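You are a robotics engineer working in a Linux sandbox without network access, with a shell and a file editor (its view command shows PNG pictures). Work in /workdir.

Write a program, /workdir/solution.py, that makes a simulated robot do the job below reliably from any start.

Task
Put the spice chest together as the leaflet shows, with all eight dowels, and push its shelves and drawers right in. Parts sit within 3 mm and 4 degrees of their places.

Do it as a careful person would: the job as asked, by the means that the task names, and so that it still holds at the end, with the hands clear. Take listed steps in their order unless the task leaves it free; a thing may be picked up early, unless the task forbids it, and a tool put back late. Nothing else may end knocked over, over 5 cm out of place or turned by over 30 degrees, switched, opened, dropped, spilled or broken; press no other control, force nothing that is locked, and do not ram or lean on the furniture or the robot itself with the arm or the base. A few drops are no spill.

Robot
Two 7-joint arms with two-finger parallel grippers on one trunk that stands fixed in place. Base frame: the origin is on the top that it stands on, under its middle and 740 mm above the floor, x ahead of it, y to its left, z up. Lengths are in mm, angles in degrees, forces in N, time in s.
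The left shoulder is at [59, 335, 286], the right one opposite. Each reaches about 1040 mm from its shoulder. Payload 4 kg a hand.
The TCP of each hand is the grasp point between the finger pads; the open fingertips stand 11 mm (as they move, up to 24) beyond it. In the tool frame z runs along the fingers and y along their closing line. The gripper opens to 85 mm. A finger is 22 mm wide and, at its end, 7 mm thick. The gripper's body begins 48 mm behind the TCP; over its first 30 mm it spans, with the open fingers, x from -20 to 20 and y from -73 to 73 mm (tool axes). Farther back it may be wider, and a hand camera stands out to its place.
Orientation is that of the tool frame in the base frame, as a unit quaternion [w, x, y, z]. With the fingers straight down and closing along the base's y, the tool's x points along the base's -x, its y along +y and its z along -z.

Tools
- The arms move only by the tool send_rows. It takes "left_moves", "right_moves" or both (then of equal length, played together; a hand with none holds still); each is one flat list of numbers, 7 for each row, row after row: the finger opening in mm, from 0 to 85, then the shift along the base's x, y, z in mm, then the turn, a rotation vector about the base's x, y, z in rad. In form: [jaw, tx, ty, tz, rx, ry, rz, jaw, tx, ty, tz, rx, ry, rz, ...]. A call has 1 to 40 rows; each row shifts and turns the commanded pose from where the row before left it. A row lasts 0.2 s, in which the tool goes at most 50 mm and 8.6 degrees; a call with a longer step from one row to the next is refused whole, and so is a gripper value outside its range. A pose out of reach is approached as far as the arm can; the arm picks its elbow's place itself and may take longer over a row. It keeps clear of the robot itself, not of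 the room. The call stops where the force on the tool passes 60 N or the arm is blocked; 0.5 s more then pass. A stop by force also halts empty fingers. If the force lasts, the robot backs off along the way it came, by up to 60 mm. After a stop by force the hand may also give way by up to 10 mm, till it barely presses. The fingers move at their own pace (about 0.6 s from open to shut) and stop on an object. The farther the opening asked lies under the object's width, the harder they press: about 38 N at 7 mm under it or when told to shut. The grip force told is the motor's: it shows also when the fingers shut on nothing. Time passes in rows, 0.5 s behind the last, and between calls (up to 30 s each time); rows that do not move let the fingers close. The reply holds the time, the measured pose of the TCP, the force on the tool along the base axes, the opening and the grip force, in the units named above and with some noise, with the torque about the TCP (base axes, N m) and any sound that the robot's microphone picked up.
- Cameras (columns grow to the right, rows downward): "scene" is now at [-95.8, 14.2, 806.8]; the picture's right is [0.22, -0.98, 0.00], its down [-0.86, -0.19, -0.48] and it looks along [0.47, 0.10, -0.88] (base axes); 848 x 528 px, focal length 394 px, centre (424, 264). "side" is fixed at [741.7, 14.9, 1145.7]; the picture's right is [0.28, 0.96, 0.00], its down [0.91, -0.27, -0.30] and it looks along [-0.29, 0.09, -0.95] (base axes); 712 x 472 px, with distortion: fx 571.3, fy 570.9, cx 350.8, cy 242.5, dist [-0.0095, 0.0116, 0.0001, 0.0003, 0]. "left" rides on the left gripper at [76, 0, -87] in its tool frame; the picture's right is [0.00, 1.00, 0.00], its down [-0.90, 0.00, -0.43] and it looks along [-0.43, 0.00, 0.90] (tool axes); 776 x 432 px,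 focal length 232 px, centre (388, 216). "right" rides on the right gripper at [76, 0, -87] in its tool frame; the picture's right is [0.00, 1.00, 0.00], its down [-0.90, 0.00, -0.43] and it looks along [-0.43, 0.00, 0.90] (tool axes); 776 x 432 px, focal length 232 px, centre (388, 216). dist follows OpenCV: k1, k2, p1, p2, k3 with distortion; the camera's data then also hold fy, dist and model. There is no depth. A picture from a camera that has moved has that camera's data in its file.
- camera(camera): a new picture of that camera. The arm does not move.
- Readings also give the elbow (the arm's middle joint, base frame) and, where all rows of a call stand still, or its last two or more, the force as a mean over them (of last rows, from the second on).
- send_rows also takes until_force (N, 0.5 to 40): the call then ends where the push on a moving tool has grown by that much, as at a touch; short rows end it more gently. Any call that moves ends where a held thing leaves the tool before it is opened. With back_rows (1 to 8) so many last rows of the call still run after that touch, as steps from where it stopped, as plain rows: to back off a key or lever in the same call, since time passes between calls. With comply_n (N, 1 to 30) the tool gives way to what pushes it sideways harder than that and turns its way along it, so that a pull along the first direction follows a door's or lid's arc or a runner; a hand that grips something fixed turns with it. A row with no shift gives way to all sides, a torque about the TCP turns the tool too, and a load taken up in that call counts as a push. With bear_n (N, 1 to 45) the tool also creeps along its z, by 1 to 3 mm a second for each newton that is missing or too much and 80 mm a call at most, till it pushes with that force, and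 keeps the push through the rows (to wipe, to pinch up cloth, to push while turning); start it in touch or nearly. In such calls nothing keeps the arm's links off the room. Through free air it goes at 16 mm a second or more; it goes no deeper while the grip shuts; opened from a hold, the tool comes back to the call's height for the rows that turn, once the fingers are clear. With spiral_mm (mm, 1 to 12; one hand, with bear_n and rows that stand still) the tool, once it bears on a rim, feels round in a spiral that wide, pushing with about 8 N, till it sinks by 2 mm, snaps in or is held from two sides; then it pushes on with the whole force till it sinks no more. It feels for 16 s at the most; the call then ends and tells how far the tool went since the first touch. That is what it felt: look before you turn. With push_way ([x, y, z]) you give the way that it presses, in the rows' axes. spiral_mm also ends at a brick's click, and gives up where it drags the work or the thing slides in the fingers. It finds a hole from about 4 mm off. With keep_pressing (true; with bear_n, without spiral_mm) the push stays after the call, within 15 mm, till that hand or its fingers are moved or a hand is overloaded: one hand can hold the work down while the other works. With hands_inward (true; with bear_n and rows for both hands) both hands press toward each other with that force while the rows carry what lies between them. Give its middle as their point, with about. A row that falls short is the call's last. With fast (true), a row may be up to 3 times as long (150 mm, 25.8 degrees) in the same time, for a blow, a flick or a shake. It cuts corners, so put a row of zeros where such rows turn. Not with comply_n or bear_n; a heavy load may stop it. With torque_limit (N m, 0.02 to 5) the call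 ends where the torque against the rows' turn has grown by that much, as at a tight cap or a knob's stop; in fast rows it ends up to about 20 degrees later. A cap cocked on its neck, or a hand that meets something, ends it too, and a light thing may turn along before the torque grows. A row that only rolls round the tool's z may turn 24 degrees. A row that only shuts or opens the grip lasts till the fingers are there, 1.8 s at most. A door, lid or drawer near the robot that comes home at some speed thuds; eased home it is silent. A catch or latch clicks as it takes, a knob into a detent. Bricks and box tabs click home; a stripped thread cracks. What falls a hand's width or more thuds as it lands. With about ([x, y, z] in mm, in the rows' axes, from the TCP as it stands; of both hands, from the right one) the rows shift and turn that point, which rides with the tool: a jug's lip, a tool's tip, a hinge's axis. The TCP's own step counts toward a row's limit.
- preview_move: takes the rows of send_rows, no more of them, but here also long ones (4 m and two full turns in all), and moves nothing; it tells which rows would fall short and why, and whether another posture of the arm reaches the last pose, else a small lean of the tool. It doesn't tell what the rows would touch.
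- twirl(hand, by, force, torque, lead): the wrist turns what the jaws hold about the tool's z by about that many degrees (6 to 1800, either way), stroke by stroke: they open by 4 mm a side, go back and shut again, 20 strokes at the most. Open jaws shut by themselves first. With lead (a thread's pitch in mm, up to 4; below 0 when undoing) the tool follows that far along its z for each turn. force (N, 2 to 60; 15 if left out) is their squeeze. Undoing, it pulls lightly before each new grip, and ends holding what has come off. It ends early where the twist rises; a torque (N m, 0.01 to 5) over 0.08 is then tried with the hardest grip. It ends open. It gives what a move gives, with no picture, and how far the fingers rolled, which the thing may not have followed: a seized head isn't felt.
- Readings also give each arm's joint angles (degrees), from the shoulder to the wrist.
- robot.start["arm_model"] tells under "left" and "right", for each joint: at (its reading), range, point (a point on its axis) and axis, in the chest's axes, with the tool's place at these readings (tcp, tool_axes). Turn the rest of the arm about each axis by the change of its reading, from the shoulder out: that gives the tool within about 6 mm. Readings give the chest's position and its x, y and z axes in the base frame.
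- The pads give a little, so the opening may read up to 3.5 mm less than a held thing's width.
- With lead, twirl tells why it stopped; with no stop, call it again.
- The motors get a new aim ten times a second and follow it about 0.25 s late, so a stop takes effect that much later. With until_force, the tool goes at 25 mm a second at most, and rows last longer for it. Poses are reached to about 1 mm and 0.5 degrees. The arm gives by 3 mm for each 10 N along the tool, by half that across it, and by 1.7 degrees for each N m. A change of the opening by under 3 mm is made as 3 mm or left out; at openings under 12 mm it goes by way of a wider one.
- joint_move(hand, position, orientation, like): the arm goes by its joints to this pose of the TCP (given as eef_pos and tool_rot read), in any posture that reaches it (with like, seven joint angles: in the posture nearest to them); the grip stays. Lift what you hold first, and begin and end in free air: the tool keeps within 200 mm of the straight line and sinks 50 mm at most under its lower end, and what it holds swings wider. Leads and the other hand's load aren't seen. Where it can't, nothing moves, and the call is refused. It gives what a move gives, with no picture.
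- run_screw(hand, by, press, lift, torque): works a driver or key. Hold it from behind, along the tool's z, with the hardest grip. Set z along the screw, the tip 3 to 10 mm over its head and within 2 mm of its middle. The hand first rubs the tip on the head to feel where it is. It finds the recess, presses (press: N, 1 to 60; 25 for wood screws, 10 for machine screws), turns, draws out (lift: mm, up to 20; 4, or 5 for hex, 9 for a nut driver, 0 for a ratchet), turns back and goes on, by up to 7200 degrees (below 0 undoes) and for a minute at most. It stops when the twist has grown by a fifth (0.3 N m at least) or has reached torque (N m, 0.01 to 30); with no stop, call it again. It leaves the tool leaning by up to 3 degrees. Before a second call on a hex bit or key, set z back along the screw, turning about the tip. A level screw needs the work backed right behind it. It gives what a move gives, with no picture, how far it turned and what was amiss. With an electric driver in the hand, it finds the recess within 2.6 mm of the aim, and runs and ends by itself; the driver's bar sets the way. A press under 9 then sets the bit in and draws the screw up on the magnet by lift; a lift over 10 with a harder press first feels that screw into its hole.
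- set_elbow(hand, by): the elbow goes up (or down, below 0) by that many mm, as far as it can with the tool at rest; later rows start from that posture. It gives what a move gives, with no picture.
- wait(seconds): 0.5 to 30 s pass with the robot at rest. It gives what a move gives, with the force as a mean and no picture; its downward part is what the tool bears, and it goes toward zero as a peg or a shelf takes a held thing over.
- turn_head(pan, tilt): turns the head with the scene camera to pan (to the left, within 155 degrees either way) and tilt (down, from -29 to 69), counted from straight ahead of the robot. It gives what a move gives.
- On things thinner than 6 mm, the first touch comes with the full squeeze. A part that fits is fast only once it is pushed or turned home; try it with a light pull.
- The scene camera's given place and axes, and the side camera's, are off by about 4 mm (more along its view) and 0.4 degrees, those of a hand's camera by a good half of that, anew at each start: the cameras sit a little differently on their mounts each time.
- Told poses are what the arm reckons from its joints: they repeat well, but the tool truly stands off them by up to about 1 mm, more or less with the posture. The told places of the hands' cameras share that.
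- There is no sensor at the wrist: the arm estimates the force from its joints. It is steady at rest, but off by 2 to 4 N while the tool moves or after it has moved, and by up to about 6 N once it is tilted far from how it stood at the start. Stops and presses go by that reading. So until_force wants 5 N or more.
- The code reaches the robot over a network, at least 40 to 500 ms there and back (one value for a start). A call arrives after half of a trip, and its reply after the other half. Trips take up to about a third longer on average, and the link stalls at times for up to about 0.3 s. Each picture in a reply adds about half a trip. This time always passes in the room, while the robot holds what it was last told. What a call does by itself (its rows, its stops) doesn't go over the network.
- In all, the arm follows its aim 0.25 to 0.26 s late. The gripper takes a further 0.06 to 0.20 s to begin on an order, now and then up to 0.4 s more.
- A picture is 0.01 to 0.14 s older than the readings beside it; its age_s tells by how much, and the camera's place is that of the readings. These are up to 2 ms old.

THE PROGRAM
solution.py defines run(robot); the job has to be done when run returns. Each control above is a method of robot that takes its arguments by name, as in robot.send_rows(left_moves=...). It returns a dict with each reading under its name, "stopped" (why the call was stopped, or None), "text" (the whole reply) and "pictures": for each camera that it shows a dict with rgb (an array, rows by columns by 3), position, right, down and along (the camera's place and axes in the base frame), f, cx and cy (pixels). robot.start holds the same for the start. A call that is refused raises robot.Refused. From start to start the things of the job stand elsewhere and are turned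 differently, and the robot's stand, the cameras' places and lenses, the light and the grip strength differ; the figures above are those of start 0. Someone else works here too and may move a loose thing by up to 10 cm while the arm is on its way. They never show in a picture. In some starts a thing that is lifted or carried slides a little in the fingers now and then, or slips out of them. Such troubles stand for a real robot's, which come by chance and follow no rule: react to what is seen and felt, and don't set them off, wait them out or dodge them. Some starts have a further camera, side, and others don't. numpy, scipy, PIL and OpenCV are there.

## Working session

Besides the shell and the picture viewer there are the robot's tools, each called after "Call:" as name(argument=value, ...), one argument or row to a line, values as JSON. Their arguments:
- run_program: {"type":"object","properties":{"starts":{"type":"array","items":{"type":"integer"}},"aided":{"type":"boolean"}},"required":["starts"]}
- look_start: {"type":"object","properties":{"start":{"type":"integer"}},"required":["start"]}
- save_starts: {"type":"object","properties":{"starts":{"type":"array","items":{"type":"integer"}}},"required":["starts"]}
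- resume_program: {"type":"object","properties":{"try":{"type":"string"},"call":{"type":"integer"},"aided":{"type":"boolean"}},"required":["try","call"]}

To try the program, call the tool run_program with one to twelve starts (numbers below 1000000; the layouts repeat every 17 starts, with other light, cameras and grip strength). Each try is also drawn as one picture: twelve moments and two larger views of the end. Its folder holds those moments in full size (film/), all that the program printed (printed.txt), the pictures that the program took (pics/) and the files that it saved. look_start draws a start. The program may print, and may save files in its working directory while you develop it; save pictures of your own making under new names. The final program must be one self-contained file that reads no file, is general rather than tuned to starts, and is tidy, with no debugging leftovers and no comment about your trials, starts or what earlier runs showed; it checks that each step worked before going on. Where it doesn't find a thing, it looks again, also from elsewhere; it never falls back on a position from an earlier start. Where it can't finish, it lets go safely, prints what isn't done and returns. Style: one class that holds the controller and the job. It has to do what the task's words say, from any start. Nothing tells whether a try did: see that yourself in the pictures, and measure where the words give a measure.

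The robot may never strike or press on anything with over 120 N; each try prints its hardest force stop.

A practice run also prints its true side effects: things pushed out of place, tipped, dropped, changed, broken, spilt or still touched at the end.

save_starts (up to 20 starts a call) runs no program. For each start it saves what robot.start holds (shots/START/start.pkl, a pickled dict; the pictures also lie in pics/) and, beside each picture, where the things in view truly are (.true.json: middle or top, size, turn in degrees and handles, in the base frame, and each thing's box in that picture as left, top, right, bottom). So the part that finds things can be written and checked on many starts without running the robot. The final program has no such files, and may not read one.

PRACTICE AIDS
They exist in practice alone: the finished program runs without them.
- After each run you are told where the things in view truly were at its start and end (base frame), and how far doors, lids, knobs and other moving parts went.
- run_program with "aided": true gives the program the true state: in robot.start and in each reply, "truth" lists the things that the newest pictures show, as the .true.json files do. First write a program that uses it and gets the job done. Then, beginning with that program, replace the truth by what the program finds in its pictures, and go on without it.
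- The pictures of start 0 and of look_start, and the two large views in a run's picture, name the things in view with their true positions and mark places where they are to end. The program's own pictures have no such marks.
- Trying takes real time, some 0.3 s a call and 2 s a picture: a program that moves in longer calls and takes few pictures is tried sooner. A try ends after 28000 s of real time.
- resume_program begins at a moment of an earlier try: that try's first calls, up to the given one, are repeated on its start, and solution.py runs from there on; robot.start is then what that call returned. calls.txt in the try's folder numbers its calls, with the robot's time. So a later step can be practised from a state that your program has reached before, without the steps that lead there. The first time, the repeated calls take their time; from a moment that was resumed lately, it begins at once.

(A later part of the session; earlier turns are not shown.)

```bash
cd /workdir && cat src/00_head.py src/10_arm.py
```

```text
"""Puts the spice chest together with two arms and their hand cameras.

Lengths are in mm and angles in degrees; a pose is a 4 x 4 matrix in the base frame.
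A part's own frame lies under its middle, with x across the chest, y to its back and z up.
"""
import itertools
import math

import cv2
import numpy as np
from scipy import fft, sparse
from scipy.spatial.transform import Rotation


def shift(x=0.0, y=0.0, z=0.0):
    pose = np.eye(4)
    pose[:3, 3] = x, y, z
    return pose


def turn(axis, angle):
    pose = np.eye(4)
    pose[:3, :3] = Rotation.from_euler(axis, angle, degrees=True).as_matrix()
    return pose


def nudge(step):
    """The pose of a shift and a rotation vector, given as six numbers."""
    pose = shift(*step[:3])
    pose[:3, :3] = Rotation.from_rotvec(step[3:6], degrees=True).as_matrix()
    return pose


def change(start, end):
    """The shift and the rotation vector from one pose to another, in the outer axes."""
    twist = Rotation.from_matrix(end[:3, :3] @ start[:3, :3].T).as_rotvec(degrees=True)
    return np.r_[end[:3, 3] - start[:3, 3], twist]


def changed(pose, step):
    """The pose that such a change leads to."""
    return shift(*(pose[:3, 3] + step[:3])) @ nudge([0, 0, 0, *step[3:]]) @ shift(*-pose[:3, 3]) @ pose


def carry(pose, points):
    return np.asarray(points, float) @ pose[:3, :3].T + pose[:3, 3]


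def heading(pose):
    return np.degrees(np.arctan2(pose[1, 0], pose[0, 0]))


def unit(vectors):
    return vectors / np.maximum(np.linalg.norm(vectors, axis=-1, keepdims=True), 1e-9)


def lattice(*axes):
    return np.array(list(itertools.product(*axes)), float)


def tip(jaw):
    """How far the fingertips stand beyond the TCP at this opening."""
    return np.sqrt(57.15 ** 2 - (jaw / 2 - 5.4) ** 2) - 32.8


inverse = np.linalg.inv
HANDS = ('left', 'right')
DOWN = turn('y', 180)                       # fingers down, closing along y
UPPER_ARM, FOREARM, WRIST = 420.8, 314.4, 309.5
STIFFNESS = 1000.0                          # of each joint, N m per rad
SAG = 0.33                                  # what the tool gives besides, mm per N
PAD = 4.5                                   # radius of the balls that stand for the finger pads
BEVEL = 1.5                                 # of the shelves' edges
CAMERA = np.array([76.0, 0, -87])           # a hand camera's place in the tool frame
SURE, LIKELY = 0.7, 0.5                     # shares of a thing's edges that a picture has to bear out

# Each kind of thing as boxes (x0, x1, y0, y1, z0, z1).
BOXES = {
    'plinth': [(-86, 86, -65, 65, 0, 26)],
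    'side': [(-8, 8, -60, 60, 0, 148)],
    'back': [(-66.5, 66.5, -3, 3, 0, 147)],
    'shelf': [(-66.5, 66.5, -54, 54, 0, 8)],
    'top': [(-86, 86, -65, 65, 0, 18), (-70, 70, 16, 28, 18, 54)],
    'drawer': [(-61, 61, -54, -42, 0, 43), (-60.5, -54.5, -42, 54, 0, 41), (54.5, 60.5, -42, 54, 0, 41),
               (-54.5, 54.5, 48, 54, 0, 41), (-54.5, 54.5, -42, 48, 0, 5), (-6, 6, -72, -54, 15, 27)],
    'dowel': [(-4, 4, -4, 4, 0, 35)],
    'block': [(-72, 72, -40, 40, 0, 20)],
    'siderack': [(-65, 65, -65, 65, 0, 30)],
    'shelfrack': [(-70, 70, -80, 80, 0, 28)],
    'leaflet': [(-210, 210, 0, 3, 0, 300)],
    'stand': [(-210, 210, 0, 190, 0, 4)],
    'foot': [(-110, 55, -40, 40, 0, 115)],
    'pole': [(-24, 24, -18, 18, 0, 800), (-500, -24, -5, 5, 0, 800)],      # no arm is to reach round behind it
}
HOLES = {'plinth': lattice((-70, 70), (-35, 27), (26,)), 'side': lattice((0,), (-36, 26), (148,)),
         'block': lattice((-54, -18, 18, 54), (-22, 22), (20,))}
DEPTHS = {'plinth': 16, 'side': 22}                                # of the holes for the dowels
PANELS = ('side', 'back', 'shelf')
SIDES, SHELVES = ('side left', 'side right'), ('shelf 0', 'shelf 1')
DRAWERS = ('drawer red', 'drawer yellow', 'drawer green')          # from the bottom up, as in the leaflet
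HUES = dict(zip(DRAWERS, ((0.3, -0.25), (0.35, 0.2), (-0.35, 0.2))))     # of their fronts against the bare wood

# What stands together at the start: each member's pose in the frame of its group.
GROUPS = {
    'plinth': {'plinth': shift()},
    'top': {'top': shift()},
    **{name: {name: shift()} for name in DRAWERS},
    'block': {'block': shift(), **{f'dowel {i}': shift(x, y, 8) for i, (x, y, _) in enumerate(HOLES['block'])}},
    'siderack': {'siderack': shift(), 'side left': shift(-36, 0, 8), 'side right': shift(36, 0, 8)},
    'shelfrack': {'shelfrack': shift(), 'back': shift(0, 58, 8) @ turn('x', -3),
                  'shelf 0': shift(0, -62, 62) @ turn('x', -90), 'shelf 1': shift(0, -4, 62) @ turn('x', -90)},
    'stand': {'stand': shift(), 'leaflet': turn('x', -30)},
}
FIXED = {'foot': shift(), 'pole': shift(-10, 0, 100) @ turn('y', -12)}

# Each part's place in the chest, whose frame is the plinth's.
PLACES = {
    'side left': shift(-70, 1, 26), 'side right': shift(70, 1, 26), 'back': shift(0, 52.3, 26),
    'shelf 0': shift(0, -5, 70), 'shelf 1': shift(0, -5, 122), 'top': shift(0, 0, 174),
    **{name: shift(0, -5, 26 + 52 * level) for level, name in enumerate(DRAWERS)},
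}
# How each kind of part is handled: the poses in which it looks the same, the tool's poses on it, the width that
# the fingers close on, their play before that, and how far it is lifted to be free. The interim grips serve to
# move a part to a better spot.
BOTH_WAYS = (shift(), turn('z', 180))
HANDLING = {
    'plinth': dict(alike=[shift()], width=70, play=15, lift=30,
                   grips=[shift(x, -4, 44.5) @ way @ DOWN for x in (-70, 70) for way in BOTH_WAYS]),
    'dowel': dict(alike=[turn('z', yaw) for yaw in range(0, 360, 15)], width=8, play=13, lift=40,
                  grips=[shift(z=38.3) @ DOWN],
                  lying=[shift(z=z) @ turn('y', tilt) @ shift(z=reach) @ way @ DOWN
                         for tilt, z, reach in ((90, 28, 21.3), (80, 27, 23.2), (68, 27, 25.4)) for way in BOTH_WAYS],
                  interim=[shift(z=17.5) @ turn('x', 90) @ shift(x, 0, reach) @ way @ DOWN
                           for x, reach in ((0, 20), (-7, 21.6), (7, 21.6)) for way in BOTH_WAYS]),
    'side': dict(alike=[shift()], width=16, play=18, lift=35,
                 grips=[shift(0, -5, 140) @ turn('x', tilt) @ turn('z', 90) @ way @ DOWN
                        for tilt in (0, 20, -20) for way in BOTH_WAYS]),
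    'back': dict(alike=BOTH_WAYS, width=6, play=20, lift=35,
                 grips=[shift(z=140) @ turn('y', tilt) @ DOWN for tilt in (0, 20, -20)]),
    'shelf': dict(alike=[shift(), shift(z=8) @ turn('y', 180)], width=8, play=18, lift=35,
                  grips=[shift(way * x, y, 4) @ turn('x', 90) @ turn('y', way * skew) @ DOWN for way in (1, -1)
                         for skew, x, y in ((0, 0, -48), (18, 0, -48), (36, 0, -48), (54, 15, -48), (72, 42, -45),
                                            (90, 52, -40))][1:]),
    'top': dict(alike=[shift()], width=12, play=20, lift=30,
                grips=[shift(0, 22, 45 + abs(tilt) / 10) @ turn('y', tilt) @ way @ DOWN
                       for tilt in (0, 20, -20, 40, -40) for way in BOTH_WAYS]),
    'drawer': dict(alike=[shift()], width=6, play=20, lift=30,
                   grips=[shift(x, y, 21) @ turn('x', tilt) @ turn('z', 90) @ way @ DOWN @ shift(z=-22)
                          for tilt, y in ((12, -20), (28, -9), (45, 4)) for x in (-57.5, 57.5) for way in BOTH_WAYS],
                   interim=[wall @ shift(0, np.sign(tilt) * 6, 21) @ turn('x', tilt) @ turn('z', 90) @ way @ DOWN
                            @ shift(z=-22) for tilt in (0, 25, -25, 45, -45) for way in BOTH_WAYS
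                            for wall in (shift(-57.5, 3), shift(57.5, 3), shift(0, 51) @ turn('z', 90))]),
}
# For what slides in: the middle of its leading edge, with z along its way, the length of that way, how much of it
# is done in the grip, its half width and that of its opening, and how far out it may seem to be when it is in.
SLIDING = {
    'back': dict(lead=turn('x', 180), way=148, held=148, half=66.5, wall=67),
    'shelf': dict(lead=shift(0, 54, 4) @ turn('x', -90), way=108, held=42, half=66.5, wall=67, doubt=3),
    'drawer': dict(lead=shift(0, 54, 20.5) @ turn('x', -90), way=108, held=42, half=60.5, wall=62, doubt=9),
}
CROWNS = {'dowel': (0, 0, 35), 'side': (0, -5, 148), 'back': (0, 0, 147), 'top': (0, 22, 54)}      # where to press
SINK = np.array([0, 0, -1.0])
# Steps (shifts and turns) by which a thing may be off: on the table, between the fingers, as a lying dowel, and in
# the chest as a side, as the back, and as a shelf or a drawer.
SHOVES = lattice(range(-24, 25, 3), range(-24, 25, 3), (0,), (0,), (0,), np.linspace(-9, 9, 13))
SLIPS = lattice(range(-10, 11, 2), (0,), range(-10, 15, 2), (0,), np.linspace(-12, 12, 17), (0,))
LONG_SLIPS = lattice(range(-20, 21, 2), (0,), range(-10, 31, 2), (0,), np.linspace(-18, 18, 25), (0,))
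ROLLS = lattice((0,), range(-12, 13, 2), (-3, 0, 3), range(-15, 16, 5), (0,), (0,))
LEANS = lattice((0,), (0,), (0,), (0,), np.linspace(-6, 6, 25), (0,))
RISES = lattice((0,), (0,), range(0, 41, 2), (0,), (0,), (0,))
RUNS = lattice((0,), range(-20, 21, 2), (0,), (0,), (0,), (0,))
LEVELS = (0, 5, 19, 26, 29, 130)                                   # heights of the flat tops that it may lie on
LYING = shift(z=4) @ turn('y', 90) @ shift(z=-17.5)                # a dowel that has fallen over


class Unfinished(Exception):
    """A step of the job did not work."""


class SpiceChest:
    """The controller of both arms and the job that they do."""

    def __init__(self, robot):
        self.robot = robot
        self.state = robot.start
        self.arms = {hand: self.read_arm(hand) for hand in HANDS}
        for hand, arm in self.arms.items():
            tool, points, axes = self.chain(hand, np.zeros((1, 7)))
            arm.update(sign=np.sign(axes[0].sum(1)), upright=tool[0, :3, :3], shoulder=points[0, 1])
        self.aim = {hand: self.tool(hand) for hand in HANDS}
        self.jaw = dict.fromkeys(HANDS, 85.0)
        self.mount = {source: np.zeros(6) for source in (*HANDS, 'scene', 'watcher')}
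        self.watcher = None
        self.chance = np.random.default_rng(0)
        self.where = dict(FIXED)
        self.group = {}
        self.origin = {}
        self.astray, self.fitted = set(), set()
        self.held = dict.fromkeys(HANDS)
        self.outlines = {kind: self.outline(kind) for kind in BOXES}

    # ------------------------------------------------------------------ the arms' geometry

    def read_arm(self, hand):
        model = self.state['arm_model'][hand]
        trunk = np.array(self.state['chest position'])
        axis = unit(np.array(model['axis'], float))
        tool = shift(*(model['tcp'] + trunk))
        tool[:3, :3] = Rotation.from_matrix(np.transpose(model['tool_axes'])).as_matrix()
        return dict(at=np.array(model['at']), point=model['point'] + trunk, axis=axis, tool=tool,
                    range=np.array(model['range']), cross=np.cross(np.eye(3)[None], axis[:, None]))

    def joints(self, hand):
        return np.array(self.state[hand + '_joint angles'], float)

    def tool(self, hand):
        w, x, y, z = self.state[hand + '_tool_rot']
        pose = shift(*self.state[hand + '_eef_pos'])
        pose[:3, :3] = Rotation.from_quat([x, y, z, w]).as_matrix()
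        return pose

    def force(self, hand):
        return np.array(self.state[hand + '_wrist_force'], float)

    def chain(self, hand, postures):
        """The tool's poses, the joints' places and the joints' axes for many postures."""
        arm = self.arms[hand]
        angle = np.radians(postures - arm['at'])[:, :, None, None]
        turns = np.eye(3) + np.sin(angle) * arm['cross'] + (1 - np.cos(angle)) * (arm['cross'] @ arm['cross'])
        poses = np.tile(np.eye(4), (len(postures), 1, 1))
        rotation, offset = poses[:, :3, :3].copy(), 0
        points, axes = np.empty((2, len(postures), 7, 3))
        for i in range(7):
            points[:, i] = rotation @ arm['point'][i] + offset
            axes[:, i] = rotation @ arm['axis'][i]
            rotation = rotation @ turns[:, i]
            offset = points[:, i] - rotation @ arm['point'][i]
        poses[:, :3, :3], poses[:, :3, 3] = rotation, offset
        return poses @ arm['tool'], points, axes

    @staticmethod
    def jacobian(poses, points, axes):
        """Per joint, the tool's motion in m and rad for one rad."""
        return np.concatenate([np.cross(axes, poses[:, None, :3, 3] - points) / 1000, axes], 2)

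    def follow(self, hand, postures, goals, rounds=3):
        """The postures that the least joint motion leads to at the goals, and what they miss by."""
        for left in range(rounds, -1, -1):
            poses, points, axes = self.chain(hand, postures)
            miss = np.c_[(goals[:, :3, 3] - poses[:, :3, 3]) / 1000,
                         np.cross(poses[:, :3, :3], goals[:, :3, :3], axis=1).sum(2) / 2]
            if not left:
                return postures, 1000 * np.linalg.norm(miss, axis=1)
            motion = self.jacobian(poses, points, axes)
            pull = np.linalg.solve(motion.transpose(0, 2, 1) @ motion + 1e-6 * np.eye(6), miss[..., None])
            postures = postures + np.clip(np.degrees(motion @ pull)[..., 0], -25, 25)

    def postures(self, hand, goals, swivel, bend):
        """Postures for the goals, with the elbow swung from upright and the wrist bent one way."""
        arm = self.arms[hand]
        wrist = goals[:, :3, 3] - WRIST * goals[:, :3, 2] - arm['shoulder']
        span = np.clip(np.linalg.norm(wrist, axis=1, keepdims=True), 150, UPPER_ARM + FOREARM - 2)
        out = unit(wrist)
        aside = unit(np.cross([0, 0, 1.0], out))
        along = (UPPER_ARM ** 2 - FOREARM ** 2 + span ** 2) / (2 * span)
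        swing = np.radians(swivel)[:, None]
        elbow = out * along + np.sqrt(UPPER_ARM ** 2 - along ** 2) * (
            np.cross(out, aside) * np.cos(swing) + aside * np.sin(swing))
        lean = np.where((elbow[:, :2] * out[:, :2]).sum(1) < 0, -1, 1)
        first = np.c_[np.arctan2(lean * elbow[:, 1], lean * elbow[:, 0]), lean * np.arccos(elbow[:, 2] / UPPER_ARM)]
        upper = Rotation.from_euler('ZY', first)
        fore = unit(upper.inv().apply(out * span - elbow))
        second = np.c_[np.arctan2(fore[:, 1], fore[:, 0]), np.arccos(fore[:, 2])]
        rest = (upper * Rotation.from_euler('ZY', second)).inv().as_matrix() @ goals[:, :3, :3] @ arm['upright'].T
        third = np.c_[np.arctan2(bend * rest[:, 1, 2], bend * rest[:, 0, 2]),
                      bend * np.arccos(np.clip(rest[:, 2, 2], -1, 1)),
                      np.arctan2(bend * rest[:, 2, 1], -bend * rest[:, 2, 0])]
        return self.follow(hand, np.degrees(np.c_[first, second, third]) * arm['sign'], goals)

    @staticmethod
    def hand_balls(jaw):
        """The gripper and the wrist as balls (x, y, z, radius) in the tool frame."""
        end, half = tip(jaw), jaw / 2
        finger = [(x, half + 3.5, end - z, PAD) for x in (-7, 0, 7) for z in (4, 11, 18, 25, 32)]
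        crank = np.radians(39 - 0.54 * jaw)
        root, pivot = np.array([half + 7.8, end - 45]), np.array([30.6, -83.5])
        heel, knuckle = root + (17.9, -6.5), pivot + 31.7 * np.array([np.cos(crank), np.sin(crank)])
        links = [root + (1, 6), (root + heel) / 2, *np.linspace(heel, knuckle, 5), (knuckle + pivot) / 2]
        finger += [(x, y, z, 8) for x in (-7, 7) for y, z in links]
        finger += [(x, y, z, 8) for x in (-12, 12) for y, z in np.linspace(root, (13.2, -77.5), 5)[:3]]
        body = [(0, -15, -66, 22), (0, 15, -66, 22), (0, 0, -110, 38), (0, 0, -135, 40)]
        body += [(0, 0, z, 46) for z in range(-170, -311, -35)]
        body += [(52, y, -165, 26) for y in (-22, 0, 22)] + [(48, 0, -112, 22), (81, 0, -99, 27)]
        body += [(-40, 0, z, 21) for z in (-95, -111)]
        return np.array(finger + [(x, -y, z, r) for x, y, z, r in finger] + body, float)

    def balls(self, hand, postures, extra):
        """The arm's links, followed by balls that ride on the tool, for many postures."""
        poses, points, _ = self.chain(hand, postures)
        links = []
        for start, end, count, radius in ((1, 3, 9, 54), (3, 5, 8, 48)):
            share = np.linspace(0.3 if start == 1 else 0.1, 1, count)[:, None]
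            centres = points[:, None, start] * (1 - share) + points[:, None, end] * share
            links.append(np.concatenate([centres, np.full((len(postures), count, 1), radius)], 2))
        riding = extra[:, :3] @ poses[:, :3, :3].transpose(0, 2, 1) + poses[:, None, :3, 3]
        radii = np.broadcast_to(extra[:, 3:], (len(postures), len(extra), 1))
        return np.concatenate(links + [np.concatenate([riding, radii], 2)], 1)

    def column(self, hand):
        """The arm's foot, up to its shoulder, as balls."""
        x, y, _ = self.arms[hand]['point'][0]
        return np.array([(x, y, z, 52) for z in range(20, 301, 40)], float)

    def body(self, hand):
        """The whole arm as it stands now, as balls."""
        arm = self.balls(hand, self.joints(hand)[None], self.hand_balls(self.state[hand + '_opening']))[0]
        return np.r_[self.column(hand), arm]
```

```bash
cd /workdir && cat src/45_site.py src/50_handle.py
```

```text
    # ------------------------------------------------------------------ room on the table

    def footprints(self, names, above=0):
        """The corners of these things' boxes, where they stand higher than that, and of the arms' feet."""
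        feet = [arm['shoulder'] + lattice((-48, 48), (-48, 48), (0,)) for arm in self.arms.values()]
        return [each for each in self.corners(names) if each[:, 2].max() > above] + feet

    @staticmethod
    def chart(footprints):
        """A function that tells how far points lie outside these footprints, seen from above."""
        def cells(points):
            return np.clip(((points[..., :2] + (600, 1200)) / 2).round().astype(np.int32), 0, (999, 1199))

        image = np.zeros((1000, 1200), np.uint8)
        for points in footprints:
            cv2.fillConvexPoly(image, cv2.convexHull(cells(points)[:, ::-1].copy()), 1)
        distance = 2 * (cv2.distanceTransform(1 - image, cv2.DIST_L2, 5) - cv2.distanceTransform(image, cv2.DIST_L2, 5))
        return lambda points: distance[tuple(np.moveaxis(cells(points), -1, 0))]

    @staticmethod
    def rim(x0, x1, y0, y1):
        xs, ys = (np.linspace(low, high, int((high - low) / 12) + 2) for low, high in ((x0, x1), (y0, y1)))
        return np.r_[lattice(xs, (y0, y1), (0,)), lattice((x0, x1), ys, (0,))]

    @staticmethod
    def spread(poses, points):
        return points @ poses[:, :3, :3].transpose(0, 2, 1) + poses[:, None, :3, 3]

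    def slides(self):
        """Poses that the plinth can be slid to on the table, what that costs, and the pose before each."""
        others = [name for name in self.where if name not in self.riders('plinth')]
        free, tall = self.chart(self.footprints(others)), self.chart(self.footprints(others, 70))
        offsets = np.arange(-300, 301, 10)
        shape = (48, len(offsets), len(offsets))
        poses = np.repeat([self.where['plinth'] @ turn('z', 7.5 * k) for k in range(48)], len(offsets) ** 2, 0)
        poses[:, :2, 3] += np.tile(lattice(offsets, offsets), (48, 1))
        origin = len(offsets) ** 2 // 2
        near = np.flatnonzero((self.chart([self.table])(poses[:, :3, 3]) < -40) & (free(poses[:, :3, 3]) > 60)
                              | (np.arange(len(poses)) == origin))
        rim = self.spread(poses[near], self.rim(*BOXES['plinth'][0][:4]))
        room, weight = free(rim).min(1), np.full(len(poses), np.inf)
        weight[near] = (1 + np.maximum(20 - room, 0) / 5 + np.maximum(4 - room, 0) * 10
                        + np.maximum(45 - tall(rim).min(1), 0) / 12)
        weight[near[(room < -4) & (near != origin)]] = np.inf
        index, links = np.arange(len(poses)).reshape(shape), []
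        for step in lattice((-1, 0, 1), (-1, 0, 1), (-1, 0, 1)).astype(int)[14:]:
            ends = np.array([index, np.roll(index, step, (0, 1, 2))]).reshape(2, -1)
            ends = ends[:, np.isfinite(weight[ends]).all(0)]
            ends = ends[:, np.abs(poses[ends[0], :2, 3] - poses[ends[1], :2, 3]).max(1) < 15]
            links.append(np.r_[ends, [weight[ends].mean(0) * np.linalg.norm(step)]])
        first, second, length = np.concatenate(links, 1)
        graph = sparse.coo_matrix((length, (first.astype(int), second.astype(int))), (len(poses),) * 2)
        return poses, *sparse.csgraph.dijkstra(graph, False, origin, return_predecessors=True)

    def hardships(self, chest):
        """Goes through the rest of the job in thought, for a chest that stands there; yields each step's cost."""
        self.where = {name: pose for name, pose in self.where.items() if name not in self.riders('plinth')}
        self.where['plinth'] = chest
        for name in (*SIDES, 'back', *SHELVES):
            cost = self.choose(name, self.path(name))[0]
            yield cost / 2 if name in SHELVES else max(cost - 15, 0) / 3
            self.where[name] = chest @ PLACES[name]
        yield self.choose_push('shelf 0', 66)[0] / 3
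        for name, (side, hole) in zip(self.stock(), itertools.product(SIDES, HOLES['side'])):
            yield max(self.choose(name, self.descent(side, hole))[0] - 15, 0) / 3
        self.where = {name: pose for name, pose in self.where.items() if self.kind(name) != 'dowel'}
        self.where['top'] = chest @ PLACES['top']
        for name in DRAWERS[::2]:
            places = [self.placings(hand, name, self.path(name), HANDLING['drawer']['grips']).min() for hand in HANDS]
            yield (min(places) + min(max(places), 15) / 2 + self.choose_push(name, 66)[0]) / 3

    def site_cost(self, chest):
        """How hard the rest of the job would be with the chest standing there."""
        now, total = self.where, 0
        for cost in self.hardships(chest):
            total += cost
            if np.isinf(total):
                break
        self.where = now
        return total

    def find_site(self):
        """The cost of the best site, where shelves and drawers can go in from the front, and the way there."""
        poses, effort, before = self.slides()
        gone = [*self.riders('plinth'), *SIDES, 'back']
        stay = [name for name in self.where if name not in gone]
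        free, high = (self.chart(self.footprints(stay, height)) for height in (0, 24))
        lasting = self.chart(self.footprints([name for name in stay if self.kind(name) != 'dowel'], 24))
        sites = np.flatnonzero(np.isfinite(effort))
        sites = sites[self.chart([self.table])(self.spread(poses[sites], HOLES['plinth'])).max(1) < -8]
        room = np.minimum(free(self.spread(poses[sites], self.rim(-86, 86, -65, 65))).min(1),
                          lasting(self.spread(poses[sites], self.rim(-76, 76, -205, -65))).min(1))
        sites, room = sites[room > 5], room[room > 5]
        outlay = effort[sites] / 25 + np.maximum(25 - room, 0) / 6
        grips, promise = HANDLING['shelf']['grips'], []
        for hand in HANDS:
            shoulder = self.arms[hand]['shoulder']
            reach = self.reach(hand, poses[sites])
            picks = np.max([self.picks(hand, name, grips, self.where[name], gone)[0] for name in SHELVES], 0)
            for grip, pick in zip(grips, picks):
                lane = np.array([carry(pose @ grip, lattice((0,), (0,), np.linspace(-WRIST, -90, 6)))
                                 for pose in self.path('shelf 0', shift())])
                gap = high(self.spread(poses[sites], lane.reshape(-1, 3))).min(1)
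                span = np.linalg.norm(self.spread(poses[sites], lane[:, 0]) - shoulder, axis=2)
                cost = (outlay + pick + np.maximum(55 - gap, 0) / 4 + np.maximum(span.max(1) - 640, 0) / 25
                        + np.maximum(np.abs(reach - 460) - 90, 0) / 25)
                cost[(gap < 25) | (span.min(1) < 300) | (span.max(1) > 715) | (reach > 640) | (reach < 280)] = np.inf
                promise.append(cost)
        promise, options = np.min(promise, 0), []
        while np.isfinite(promise).any() and len(options) < 80 and sum(np.isfinite(cost) for cost, _ in options) < 10:
            k = promise.argmin()
            options.append((outlay[k] + self.site_cost(poses[sites[k]]), sites[k]))
            apart = np.linalg.norm(poses[sites] - poses[sites[k]], axis=1)
            promise += 4 * (np.hypot(apart[:, 3], 120 * apart[:, 0]) < 45)
            promise[np.hypot(apart[:, 3], 120 * apart[:, 0]) < 20] = np.inf
        cost, site = min(options, default=(np.inf, None))
        self.say('sites', np.round([cost for cost, _ in options]))
        way = [site] if np.isfinite(cost) else []
        while way and before[way[0]] >= 0:
            way.insert(0, before[way[0]])
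        return cost, list(poses[way])

    def drag(self, way):
        """Slides the plinth by a pair of its dowels along as much of a way as one grip allows."""
        steps = np.array([change(first, second) for first, second in itertools.pairwise(way)])
        steps = np.array([np.convolve(column, (0.25, 0.5, 0.25)) for column in steps.T]).T
        way = list(itertools.accumulate(steps, changed, initial=way[0]))
        grips, options = HANDLING['plinth']['grips'], []
        for hand, share in itertools.product(HANDS, (1, 0.65, 0.35)):
            part = way[:max(round(share * len(way)), 2)]
            cost, postures = self.rate(hand, [self.approach(way[0] @ grip) + [pose @ grip for pose in part]
                                              for grip in grips], 85, self.riders('plinth'))
            options.append((cost.min() + 30 * (1 - share), hand, grips[cost.argmin()], postures[cost.argmin()], part))
        cost, hand, grip, posture, part = min(options, key=lambda option: option[0])
        self.say('drag', hand, 'cost %.1f' % cost, len(part), len(way), change(way[0], way[-1]))
        if not np.isfinite(cost):
            raise Unfinished('neither hand can slide the plinth')
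        self.travel(hand, posture)
        self.track(hand)
        if self.apart(way[0], self.where['plinth']) > 12:
            raise Unfinished('the plinth has been moved')
        _, before, grasp = self.approach(self.where['plinth'] @ grip)
        self.glide(hand, before, grasp, jaw=85, step=20)
        if abs(self.grip(hand, 0) - HANDLING['plinth']['width']) < 3:
            self.held[hand] = 'plinth', grip
            self.go(hand, *[pose @ grip for pose in part[1:]], step=6, pause=1)
            self.say('   dragged', change(self.aim[hand], self.tool(hand)), self.force(hand), self.state[hand + '_opening'])
        self.held[hand] = None
        self.grip(hand, 85)
        self.glide(hand, self.aim[hand] @ shift(z=-40), self.approach(self.aim[hand])[0])
        self.track(hand)

    def position(self):
        """Slides the plinth to where the shelves and the drawers can go in."""
        cost, way = self.find_site()
        if cost > 24 and self.clear_away(lambda: self.find_site()[0], cost):
            cost, way = self.find_site()
        if not way:
            raise Unfinished('there is no room to slide the shelves in')
        for _ in range(4):
            gaps = [self.apart(pose, self.where['plinth']) for pose in way]
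            if gaps[-1] < 7:
                return
            self.drag([self.where['plinth'], *way[min(np.argmin(gaps) + 1, len(way) - 1):]])
        raise Unfinished('the plinth does not slide to a free place')

    def placings(self, hand, name, path, grips):
        """For each grip on a part, the cost of taking it along a path."""
        routes = [[pose @ alike @ grip for pose in path]
                  for grip in grips for alike in HANDLING[self.kind(name)]['alike']]
        cost = self.rate(hand, routes, self.width(name, grips[0]) + 10, [name], self.rest(hand))[0]
        return cost.reshape(len(grips), -1).min(1)

    def spots(self, name, taken=()):
        """Poses for a part on free spots of the table, and how cramped each is."""
        free = self.chart([*self.footprints([each for each in self.where if each != name]), *taken])
        stance, wanted = (LYING, 80) if self.kind(name) == 'dowel' else (shift(), 35)
        spots = np.array([shift(x, y) @ turn('z', yaw) @ stance for x, y, yaw in
                          lattice(range(100, 800, 25), range(-700, 701, 25), range(0, 360, 30))])
        points = self.spread(spots, self.load(name, shift())[:, :3])
        room = free(points).min(1)
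        keep = (room > 8) & (self.chart([self.table])(points).max(1) < 10)
        return spots[keep], np.maximum(wanted - room[keep], 0) / 5

    def reach(self, hand, poses):
        return np.linalg.norm(poses[:, :2, 3] - self.arms[hand]['shoulder'][:2], axis=1)

    @staticmethod
    def varied(poses, promise, count, apart):
        """The numbers of so many promising poses, by preference so far from one another."""
        for _ in range(min(count, len(poses))):
            yield (k := promise.argmin())
            gaps = np.linalg.norm(poses - poses[k], axis=1)
            promise = promise + 10 * (np.hypot(gaps[:, 3], 80 * gaps[:, :3].max(1)) < apart)

    def fetch(self, name, path, grips):
        """Moves a part to a spot from which a hand can take it along a path; tells whether it found one."""
        spots, cramp = self.spots(name, [carry(self.where['plinth'], lattice((-110, 110), (-230, 0), (0,)))])
        interim, options, plans = grips + HANDLING[self.kind(name)].get('interim', []), [], []
        remote = np.maximum(np.maximum(*(self.reach(hand, spots) for hand in HANDS)) - 600, 0) / 40
        for hand in HANDS:
            places = self.placings(hand, name, path, grips)
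            usable = np.argsort(places)[:min(np.isfinite(places).sum(), 4)]
            promise = cramp + remote + np.maximum(np.abs(self.reach(hand, spots) - 450) - 100, 0) / 20
            for k in self.varied(spots, promise, 25 if len(usable) else 0, 60):
                picks = self.picks(hand, name, [grips[each] for each in usable], spots[k])[0]
                options.append(((picks + places[usable]).min() + cramp[k], k))
        for cost, k in sorted(options):
            if np.isfinite(cost) and sum(np.isfinite(plan[0]) for plan in plans) < 4:
                plans.append((cost + self.choose(name, [shift(z=50) @ spots[k], spots[k]], interim)[0], k))
        cost, k = min(plans, default=(np.inf, None))
        self.say('fetch', name, '%.1f' % cost)
        if np.isfinite(cost):
            self.set_aside(name, spots[k], interim)
        return np.isfinite(cost)

    def clear_away(self, hardship, now, spared=None):
        """Moves a loose part near the chest aside if that lessens a hardship; tells whether it did."""
        def supposing(name, pose):
            kept, self.where[name] = self.where[name], pose
            cost = hardship()
            self.where[name] = kept
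            return cost

        loose = [name for name in ('top', *DRAWERS) if name != spared and self.group[name] == name
                 and np.linalg.norm((self.where[name] - self.where['plinth'])[:3, 3]) < 420]
        for least, name in sorted((supposing(name, shift(x=2000)), name) for name in loose):
            spots, cramp = self.spots(name)
            grips = HANDLING[self.kind(name)]['grips'] + HANDLING[self.kind(name)].get('interim', [])
            near = np.linalg.norm((spots - self.where['plinth'])[:, :2, 3], axis=1)
            promise = (cramp + np.maximum(330 - near, 0) / 25
                       + np.min([np.maximum(np.abs(self.reach(hand, spots) - 430) - 130, 0) for hand in HANDS], 0) / 20)
            for k in self.varied(spots, promise, 6 if least < now - 5 else 0, 150):
                if (min(self.picks(hand, name, grips, spots[k])[0].min() for hand in HANDS) < 15
                        and self.choose(name, [shift(z=50) @ spots[k], spots[k]], grips)[0] < 25
                        and supposing(name, spots[k]) < min(least + 5, now - 4)):
                    self.say('clear', name, '%.0f %.0f' % (now, least), np.sort([self.picks(hand, name, grips, spots[k])[0] for hand in HANDS])[:, :4].round().tolist())
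                    self.set_aside(name, spots[k], grips)
                    return True
        return False

    def set_aside(self, name, spot, grips):
        """Moves a part to a spot on the table."""
        path = [shift(z=50) @ spot, spot]
        self.say('aside', name, spot[:2, 3], heading(spot))
        hand = self.take(name, path, grips)
        self.bring(hand, path)
        if self.kind(name) != 'dowel':
            self.check_grip(hand, [self.snap(hand)])
        self.glide(hand, shift(z=12) @ spot @ self.held[hand][1], step=15)
        self.go(hand, shift(z=-0.5) @ spot @ self.held[hand][1], step=6, until_force=10)
        self.release(hand, name)
        self.where[name] = spot

    # ------------------------------------------------------------------ taking and holding

    @staticmethod
    def approach(grasp):
        return [grasp @ shift(-40, 0, -65), grasp @ shift(z=-38), grasp]

    def width(self, name, grip):
        """The width that the fingers close on; a dowel may also be taken by its ends."""
        return 35 if self.kind(name) == 'dowel' and abs(grip[2, 1]) > 0.9 else HANDLING[self.kind(name)]['width']

    def picks(self, hand, name, grips, pose, skip=()):
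        """For each grip, the cost of taking a part from that pose, the like grip to use and the first posture."""
        handling, best = HANDLING[self.kind(name)], []
        for width, batch in itertools.groupby(grips, lambda grip: self.width(name, grip)):
            alike = np.array([each @ grip for grip in batch for each in handling['alike']])
            routes = [[*self.approach(grasp), shift(z=handling['lift']) @ grasp] for grasp in pose @ alike]
            cost, postures = self.rate(hand, routes, width + handling['play'], [name, *skip])
            for rows in np.arange(len(alike)).reshape(-1, len(handling['alike'])):
                k = rows[cost[rows].argmin()]
                best.append((cost[k] + 15 * (1 - np.abs(alike[rows[0], :3, 2]).max()), alike[k], postures[k]))
        return [np.array(column) for column in zip(*best)]

    def choose(self, name, path, grips=None):
        """The cost, hand, grip and first posture that best take a part from where it is along a path."""
        handling = HANDLING[self.kind(name)]
        options = [(np.inf, None, None, None)]
        for hand in HANDS:
            for cost, grip, posture in zip(*self.picks(hand, name, grips or handling['grips'], self.where[name])):
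                if cost < min(option[0] for option in options):
                    place, _ = self.rate(hand, [[pose @ alike @ grip for pose in path] for alike in handling['alike']],
                                         self.width(name, grip) + 10, [name], posture)
                    options.append((cost + place.min(), hand, grip, posture))
        return min(options, key=lambda option: option[0])

    def holder(self, name):
        return next((hand for hand, held in self.held.items() if held and held[0] == name), None)

    def sort_out(self, name, view):
        """Makes sure by its front's colour that a drawer is the one that it is taken for."""
        front, inside = (self.tone(view, carry(self.where[name], lattice(range(-45, 46, 9), (y,), (z,))))
                         for y, z in ((-48, 43), (10, 5)))
        seen = max(DRAWERS, key=lambda each: unit(np.array(HUES[each])) @ (front - inside)[1:])
        self.say('   hue', name, seen, front - inside, front)
        if seen != name and self.group[seen] == seen:
            self.where[name], self.where[seen] = self.where[seen], self.where[name]
            raise Unfinished(f'the {seen} was taken for the {name}')

    def locate(self, name, hand, reach):
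        """Finds a part in a new picture from the hand over it; it has to lie within reach of where it was."""
        planned, views = self.where[name], [self.snap(hand)]
        if self.group[name] != name or name in GROUPS:
            found = self.sight(name, views) >= LIKELY
            self.refine(name, views, (1, 1, 1, 0.5, 0.5, 0.5))
        else:
            found = self.refine(name, views, (0.3, 3, 3, 8, 0.5, 0), ROLLS) >= SURE
        if not found:
            self.astray.add(self.group[name])
            raise Unfinished(f'the {name} is not where it was')
        if self.apart(planned, self.where[name]) > reach:
            raise Unfinished(f'the {name} has been moved')
        return views[0]

    def take(self, name, path, grips=None):
        """Picks a part up so that it can follow the path; returns the hand."""
        if self.holder(name):
            return self.holder(name)
        cost, hand, grip, posture = self.choose(name, path, grips)
        if not np.isfinite(cost):
            raise Unfinished(f'neither hand can take the {name} to its place')
        handling, width = HANDLING[self.kind(name)], self.width(name, grip)
        self.say('take', name, hand, 'cost %.1f' % cost, width)
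        self.travel(hand, posture)
        view = self.locate(name, hand, 12)
        if name in DRAWERS:
            self.sort_out(name, view)
        self.go(hand, self.approach(self.where[name] @ grip)[1], jaw=width + handling['play'], until_force=12)
        self.locate(name, hand, 6)
        _, before, grasp = self.approach(self.where[name] @ grip)
        if self.go(hand, before, grasp, until_force=12) or self.apart(self.tool(hand), grasp) < 3:
            self.settle(hand, grasp, 0.6, 2)
            self.grip(hand, 0)
        if name in GROUPS or self.group[name] != name:
            holder = 'foot' if name in GROUPS else self.group[name]
            self.origin[name] = holder, inverse(self.where[holder]) @ self.where[name]
        group, self.group[name] = self.group[name], name
        if abs(self.state[hand + '_opening'] - width) > 2:
            self.astray |= {group, name}
            self.grip(hand, width + handling['play'])
            self.glide(hand, before)
            raise Unfinished(f'the {name} is not between the fingers')
        off = inverse(grasp) @ self.tool(hand)
        self.held[hand] = name, grip @ shift(off[0, 3], 0, off[2, 3])
        self.glide(hand, shift(z=handling['lift']) @ self.aim[hand], step=15)
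        return hand

    def check_grip(self, hand, views):
        """Measures how the held part sits in the fingers."""
        name = self.held[hand][0]
        pads = self.tool(hand) @ shift(z=12)
        members = {name: inverse(pads) @ self.where[name]}
        leeway = (3, 0, 3, 0, 3, 0) if self.kind(name) in PANELS else (3, 0.4, 3, 0.3, 3, 0.3)
        pose, quality, _ = self.match(members, pads, views, leeway, SLIPS, 0.9)
        if quality < 0.6:
            pose, quality, _ = self.match(members, pads, views, leeway, LONG_SLIPS)
        self.say('   grip q %.2f %d' % (quality, _), change(shift(), inverse(pads) @ pose))
        if quality >= LIKELY:
            self.where[name] = pose @ members[name]
            self.held[hand] = name, inverse(self.where[name]) @ self.tool(hand)

    def bring(self, hand, path):
        """Carries the held part to the start of a path, in whichever of its like poses suits the arm."""
        name, grip = self.held[hand]
        grips = [alike @ grip for alike in HANDLING[self.kind(name)]['alike']]
        cost, postures = self.rate(hand, [[pose @ each for pose in path] for each in grips],
                                   self.width(name, grip) + 10, self.riders(name))
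        if not np.isfinite(cost).any():
            raise Unfinished(f'the {hand} hand cannot bring the {name} to its place')
        self.held[hand] = name, grips[cost.argmin()]
        self.travel(hand, postures[cost.argmin()])

    def release(self, hand, group, back=45):
        """Lets go of the held part, which from now on moves with that group."""
        name, grip = self.held[hand]
        self.held[hand] = None
        self.group[name] = group
        self.grip(hand, self.width(name, grip) + 12)
        self.glide(hand, self.aim[hand] @ shift(z=-back), step=25)

    def put_back(self, hand):
        """Sets the held part down where it was taken from."""
        name = self.held[hand][0]
        holder, seat = self.origin[name]
        path = [shift(z=z) @ self.where[holder] @ seat for z in (HANDLING[self.kind(name)]['lift'], 0)]
        self.bring(hand, path)
        self.settle(hand, path[0] @ self.held[hand][1])
        self.go(hand, path[1] @ self.held[hand][1], step=10, until_force=10)
        self.release(hand, name if name in GROUPS else holder)
```

```bash
cd /workdir && ls runs | tail -12; awk -F@ '$1>=640 && $1<=790' runs/035_start84/log.txt | cut -c1-200 | head -120
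```

```text
033_start76
034_start69
035_start77
035_start78
035_start79
035_start80
035_start81
035_start82
035_start83
035_start84
035_start86
035_start92
640@856    sight drawer yellow left 0.73 180 [ 0.72  0.27  0.7  -0.03]
640@856    refine drawer yellow 0.76 180 [-0.12 -0.16 -0.11 -0.22  0.1   0.12]
648@872 watch right 15.8 [160.  55. 180. 330.] 0.7806983074324564
650@879 STOP send_rows None ['right hand out of reach, approached as far as the arm can: row 3 (row 3: the arm would meet the other arm; short by 19.0 mm and 0.0 degrees)']
650@879 MISHAP the right hand was stopped: out of reach
650@879 MARK mishap 650
651@879    seek ['drawer red'] [1.47 1.09 0.86 1.01]
651@879    review drawer red 0.63 122 merit 1.47
653@886 watch right 15.7 [160.  55. 180. 330.] 0.7806983074324564
655@893 STOP send_rows None ['right hand out of reach, approached as far as the arm can: row 3 (row 3: the arm would meet the other arm; short by 16.0 mm and 0.0 degrees)']
655@893 MISHAP the right hand was stopped: out of reach
655@893 MARK mishap 655
656@893    seek ['drawer red'] [1.48 1.15 0.84 0.94]
656@893    review drawer red 0.63 123 merit 1.48
658@901 watch right 15.5 [160.  55. 180. 330.] 0.7806983074324564
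660@908 STOP send_rows None ['right hand out of reach, approached as far as the arm can: row 3 (row 3: the arm would meet the other arm; short by 16.0 mm and 0.0 degrees)']
660@908 MISHAP the right hand was stopped: out of reach
660@908 MARK mishap 660
661@908    seek ['drawer red'] [1.48 1.07 0.84 1.04]
661@908    review drawer red 0.63 123 merit 1.48
663@915 watch right 15.4 [160.  55. 180. 330.] 0.7806983074324564
665@922 STOP send_rows None ['right hand out of reach, approached as far as the arm can: row 3 (row 3: the arm would meet the other arm; short by 16.0 mm and 0.0 degrees)']
665@922 MISHAP the right hand was stopped: out of reach
665@922 MARK mishap 665
666@922    seek ['drawer red'] [1.48 1.07 0.85 0.94]
666@922    review drawer red 0.63 123 merit 1.48
668@930 watch right 15.5 [160.  55. 180. 330.] 0.7806983074324564
670@937 STOP send_rows None ['right hand out of reach, approached as far as the arm can: row 3 (row 3: the arm would meet the other arm; short by 16.0 mm and 0.0 degrees)']
670@937 MISHAP the right hand was stopped: out of reach
670@937 MARK mishap 670
671@937    seek ['drawer red'] [1.47 1.12 0.84 1.02]
671@937    review drawer red 0.63 123 merit 1.47
673@944 watch right 15.5 [160.  55.  90. 330.] 0.7806983074324563
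675@949    register watcher 1.00 13 [-0.53  1.93  1.38 -0.04  0.   -0.01]
675@949 MARK drawer yellow brought
676@949    HELD off drawer yellow [-413.7 -295.6  172.1] yaw 40 tilt 0
678@949    sight plinth left 0.78 9 [-3.13  4.49  0.04  8.97]
678@949    sight plinth scene 0.79 262 [ 0.14 -0.22  0.11  0.32]
678@949    sight plinth left 0.78 9 [-3.13  4.49  0.04  8.97]
678@949    grip q 0.72 418 [-0.08  0.41  0.82  0.05  0.15  0.1 ]
683@954    HELD off drawer yellow [-386.4 -321.8  164.4] yaw 36 tilt 0
685@954    sight plinth left 0.60 14 [ 0.49 -0.17 -0.35 -0.74]
685@954    sight plinth scene 0.78 272 [ 0.06 -0.01  0.16  0.41]
685@954    sight plinth left 0.60 14 [ 0.49 -0.17 -0.35 -0.74]
685@954    grip q 0.72 412 [-0.07 -0.11  0.17 -0.06 -0.02  0.02]
689@969    HELD off drawer yellow [-385.1 -299.4  162. ] yaw 40 tilt 0
691@969    sight plinth left 0.88 28 [-0.02  2.53  0.29 -0.14]
691@969    sight plinth scene 0.84 304 [-0.1  -0.62  0.06 -0.01]
691@969    sight plinth left 0.88 28 [-0.02  2.53  0.29 -0.14]
691@969    grip q 0.72 355 [-0.16  0.07  1.24  0.   -1.5  -0.  ]
691@969    corners [12.58 12.95] lag -0.4 splay -0.3 [ 0.23 12.77 -0.52  1.29  0.12  0.18] [ 4.2 -1.6 -3.5]
692@971    slid [-0.07  0.75 -0.28 -0.39  0.1   0.11] [ 1.1 -3.1 -4. ]
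694@973    offset [ -0.44 -65.28  -0.08   1.2    0.11   0.17]
694@973 push drawer yellow right cost 4.3 [-0.46  0.8  -0.37] [-0.87 -0.5   0.  ]
702@987    sight plinth right 0.60 406 [ 1.55  1.77 -0.01 -0.4 ]
702@987    sight plinth scene 0.79 437 [-2.29 -2.58  0.11 -0.06]
702@987    sight plinth right 0.61 404 [ 2.28  2.55 -0.02 -0.04]
702@987    register scene 0.79 425 [-1.51 -1.17  0.98  0.06 -0.03 -0.03]
702@987    refine drawer yellow 0.63 225 [-0.62 -3.25  0.06  1.11 -0.18  0.12]
704@992    pushed [-0.01  0.21  0.3  -0.21  0.02 -0.  ] [ 2.6 -4.3 -1.7]
707@993    sight plinth right 0.68 428 [-0.67  0.72 -0.34  0.88]
707@993    sight plinth scene 0.87 344 [ 1.15 -0.06  0.13 -0.24]
707@993    sight plinth right 0.69 430 [-0.43  0.89 -0.28  0.45]
707@993    register scene 0.87 319 [-0.48  0.99  0.06 -0.03 -0.01 -0.06]
707@993    refine drawer yellow 0.96 87 [ 0.52 -5.08  0.16  0.47  0.37  0.69]
707@993    out seen 5.1 felt 0.1
707@993    truth [('plinth', [496, 47, 13], -3, 0, [0.0, 26.0]), ('drawer', [808, 329, 21], 127, 0, [0.0, 43.0])]
707@993 MARK the first drawer
708@993    seek ['drawer red'] [1.69 1.31 1.   1.08]
708@993    review drawer red 0.69 258 merit 1.69
708@993 fetch drawer red 11.8
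708@993 aside drawer red [475. 225.] 150.0
708@993 take drawer red left cost 5.9 6
711@1010    sight drawer red left 0.69 141 [-3.51  5.86  0.03  0.34]
711@1010    refine drawer red 0.78 141 [-0.49  1.43 -0.69  0.49  0.43 -0.38]
711@1010    hue drawer red drawer red [-0.27  0.34 -0.32] [-0.11  0.85 -0.27]
713@1013    sight drawer red left 0.85 151 [ 0.48  0.01 -1.44  0.07]
713@1013    refine drawer red 0.87 151 [-0.24 -0.16 -0.34 -0.13  0.3  -0.04]
720@1024    HELD off drawer red [ 0.2 -0.3 -0.4] yaw 0 tilt 0
720@1024    grip q 0.89 115 [ 0.12 -0.35 -0.47 -0.15  0.17  0.14]
724@1029 take drawer red left cost 7.4 6
727@1035    sight drawer red left 0.76 199 [-0.47 -1.02  0.18 -0.63]
727@1035    refine drawer red 0.78 199 [ 0.02 -0.22 -0.06 -0.32 -0.39 -0.19]
727@1035    hue drawer red drawer red [-0.41  0.22 -0.3 ] [ 0.13  0.67 -0.26]
729@1039    sight drawer red left 0.63 196 [ 0.39 -0.6  -0.18  0.78]
729@1039    refine drawer red 0.70 194 [ 0.08  0.38  0.06  0.78 -0.18 -0.02]
736@1052 REFUSED [ 30.2  31.7  -6.2  41.5 -42.8  68.   -6.5] [ 57.15  71.76   0.95  18.86  16.27 111.51  38.59]
739@1058 watch right 26.2 [320.  40. 270. 330.] 0.509304733742066
741@1062    register watcher 0.90 144 [-2.03 -1.36  1.59  0.01  0.01 -0.02]
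741@1062 MARK drawer red brought
742@1062    HELD off drawer red [-1.6 -2.3 -0.6] yaw 0 tilt 0
744@1062    sight plinth left 0.75 23 [-5.64 -9.6   0.4   4.76]
744@1062    sight plinth scene 0.85 258 [ 0.31 -0.56  0.06 -0.14]
744@1062    sight plinth left 0.75 23 [-5.64 -9.6   0.4   4.76]
744@1062    grip q 0.75 351 [-1.87 -0.76  1.13 -0.18 -0.14  0.09]
747@1065    HELD off drawer red [-0.3 -1.3 -1. ] yaw 0 tilt 1
749@1065    sight plinth left 0.73 24 [-0.17 -2.39 -0.36 -0.45]
749@1065    sight plinth scene 0.88 271 [ 0.44 -0.8   0.26  0.19]
749@1065    sight plinth left 0.73 24 [-0.17 -2.39 -0.36 -0.45]
749@1065    grip q 0.72 367 [-0.29 -0.26 -0.25 -0.2   0.13 -0.11]
754@1080    HELD off drawer red [ 1.  -1.4 -1.4] yaw -1 tilt 1
756@1080    sight plinth left 0.87 44 [-1.66 -4.34 -0.63  1.31]
756@1080    register scene 0.85 129 [ 3.4   1.29 -0.81 -0.06  0.13 -0.01]
756@1080    register watcher 0.89 133 [ 1.61  3.79  1.67 -0.07  0.03 -0.  ]
756@1080    grip q 0.67 268 [ 3.49  0.52 -3.97 -0.21 -1.44  0.35]
756@1080    corners [13.04  9.76] lag -0.1 splay 0.7 [ 0.02 11.41  3.02  1.28  0.37 -1.55] [ 3.6 -0.2 -5.6]
757@1083    slid [-0.09  0.06  0.45 -0.07  0.11 -0.04] [ 3.6 -1.6 -6.1]
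759@1085    offset [ -1.82 -65.4    3.44   1.42   0.4   -1.56]
759@1085 push drawer red right cost 2.2 [-0.46  0.8  -0.37] [0.87 0.5  0.  ]
765@1095    sight plinth right 0.59 356 [ 2.02  3.32 -1.06 -0.99]
765@1095    sight plinth scene 0.90 422 [-3.13 -5.55 -0.   -1.04]
765@1095    sight plinth right 0.66 356 [ 3.53  5.71 -0.95  0.9 ]
765@1095    register scene 0.87 397 [-2.77 -1.44  1.62  0.08 -0.1  -0.09]
765@1095    refine drawer red 0.67 224 [-1.   -0.62 -0.22  0.68 -0.45  1.19]
767@1100    pushed [-0.17 -0.11  0.32 -0.18 -0.08  0.14] [ 0.5 -6.1 -1.8]
770@1101    sight plinth right 0.70 405 [-0.32 -0.24 -0.76 -0.07]
770@1101    sight plinth scene 0.88 341 [-0.06 -0.19  0.02 -0.36]
770@1101    sight plinth right 0.71 406 [-0.05  0.02 -0.75  0.01]
770@1101    register scene 0.87 321 [ 0.08  0.43  0.2  -0.01  0.   -0.03]
770@1101    refine drawer red 0.86 59 [ 0.27 -0.45  0.11 -0.38  0.39  0.28]
```

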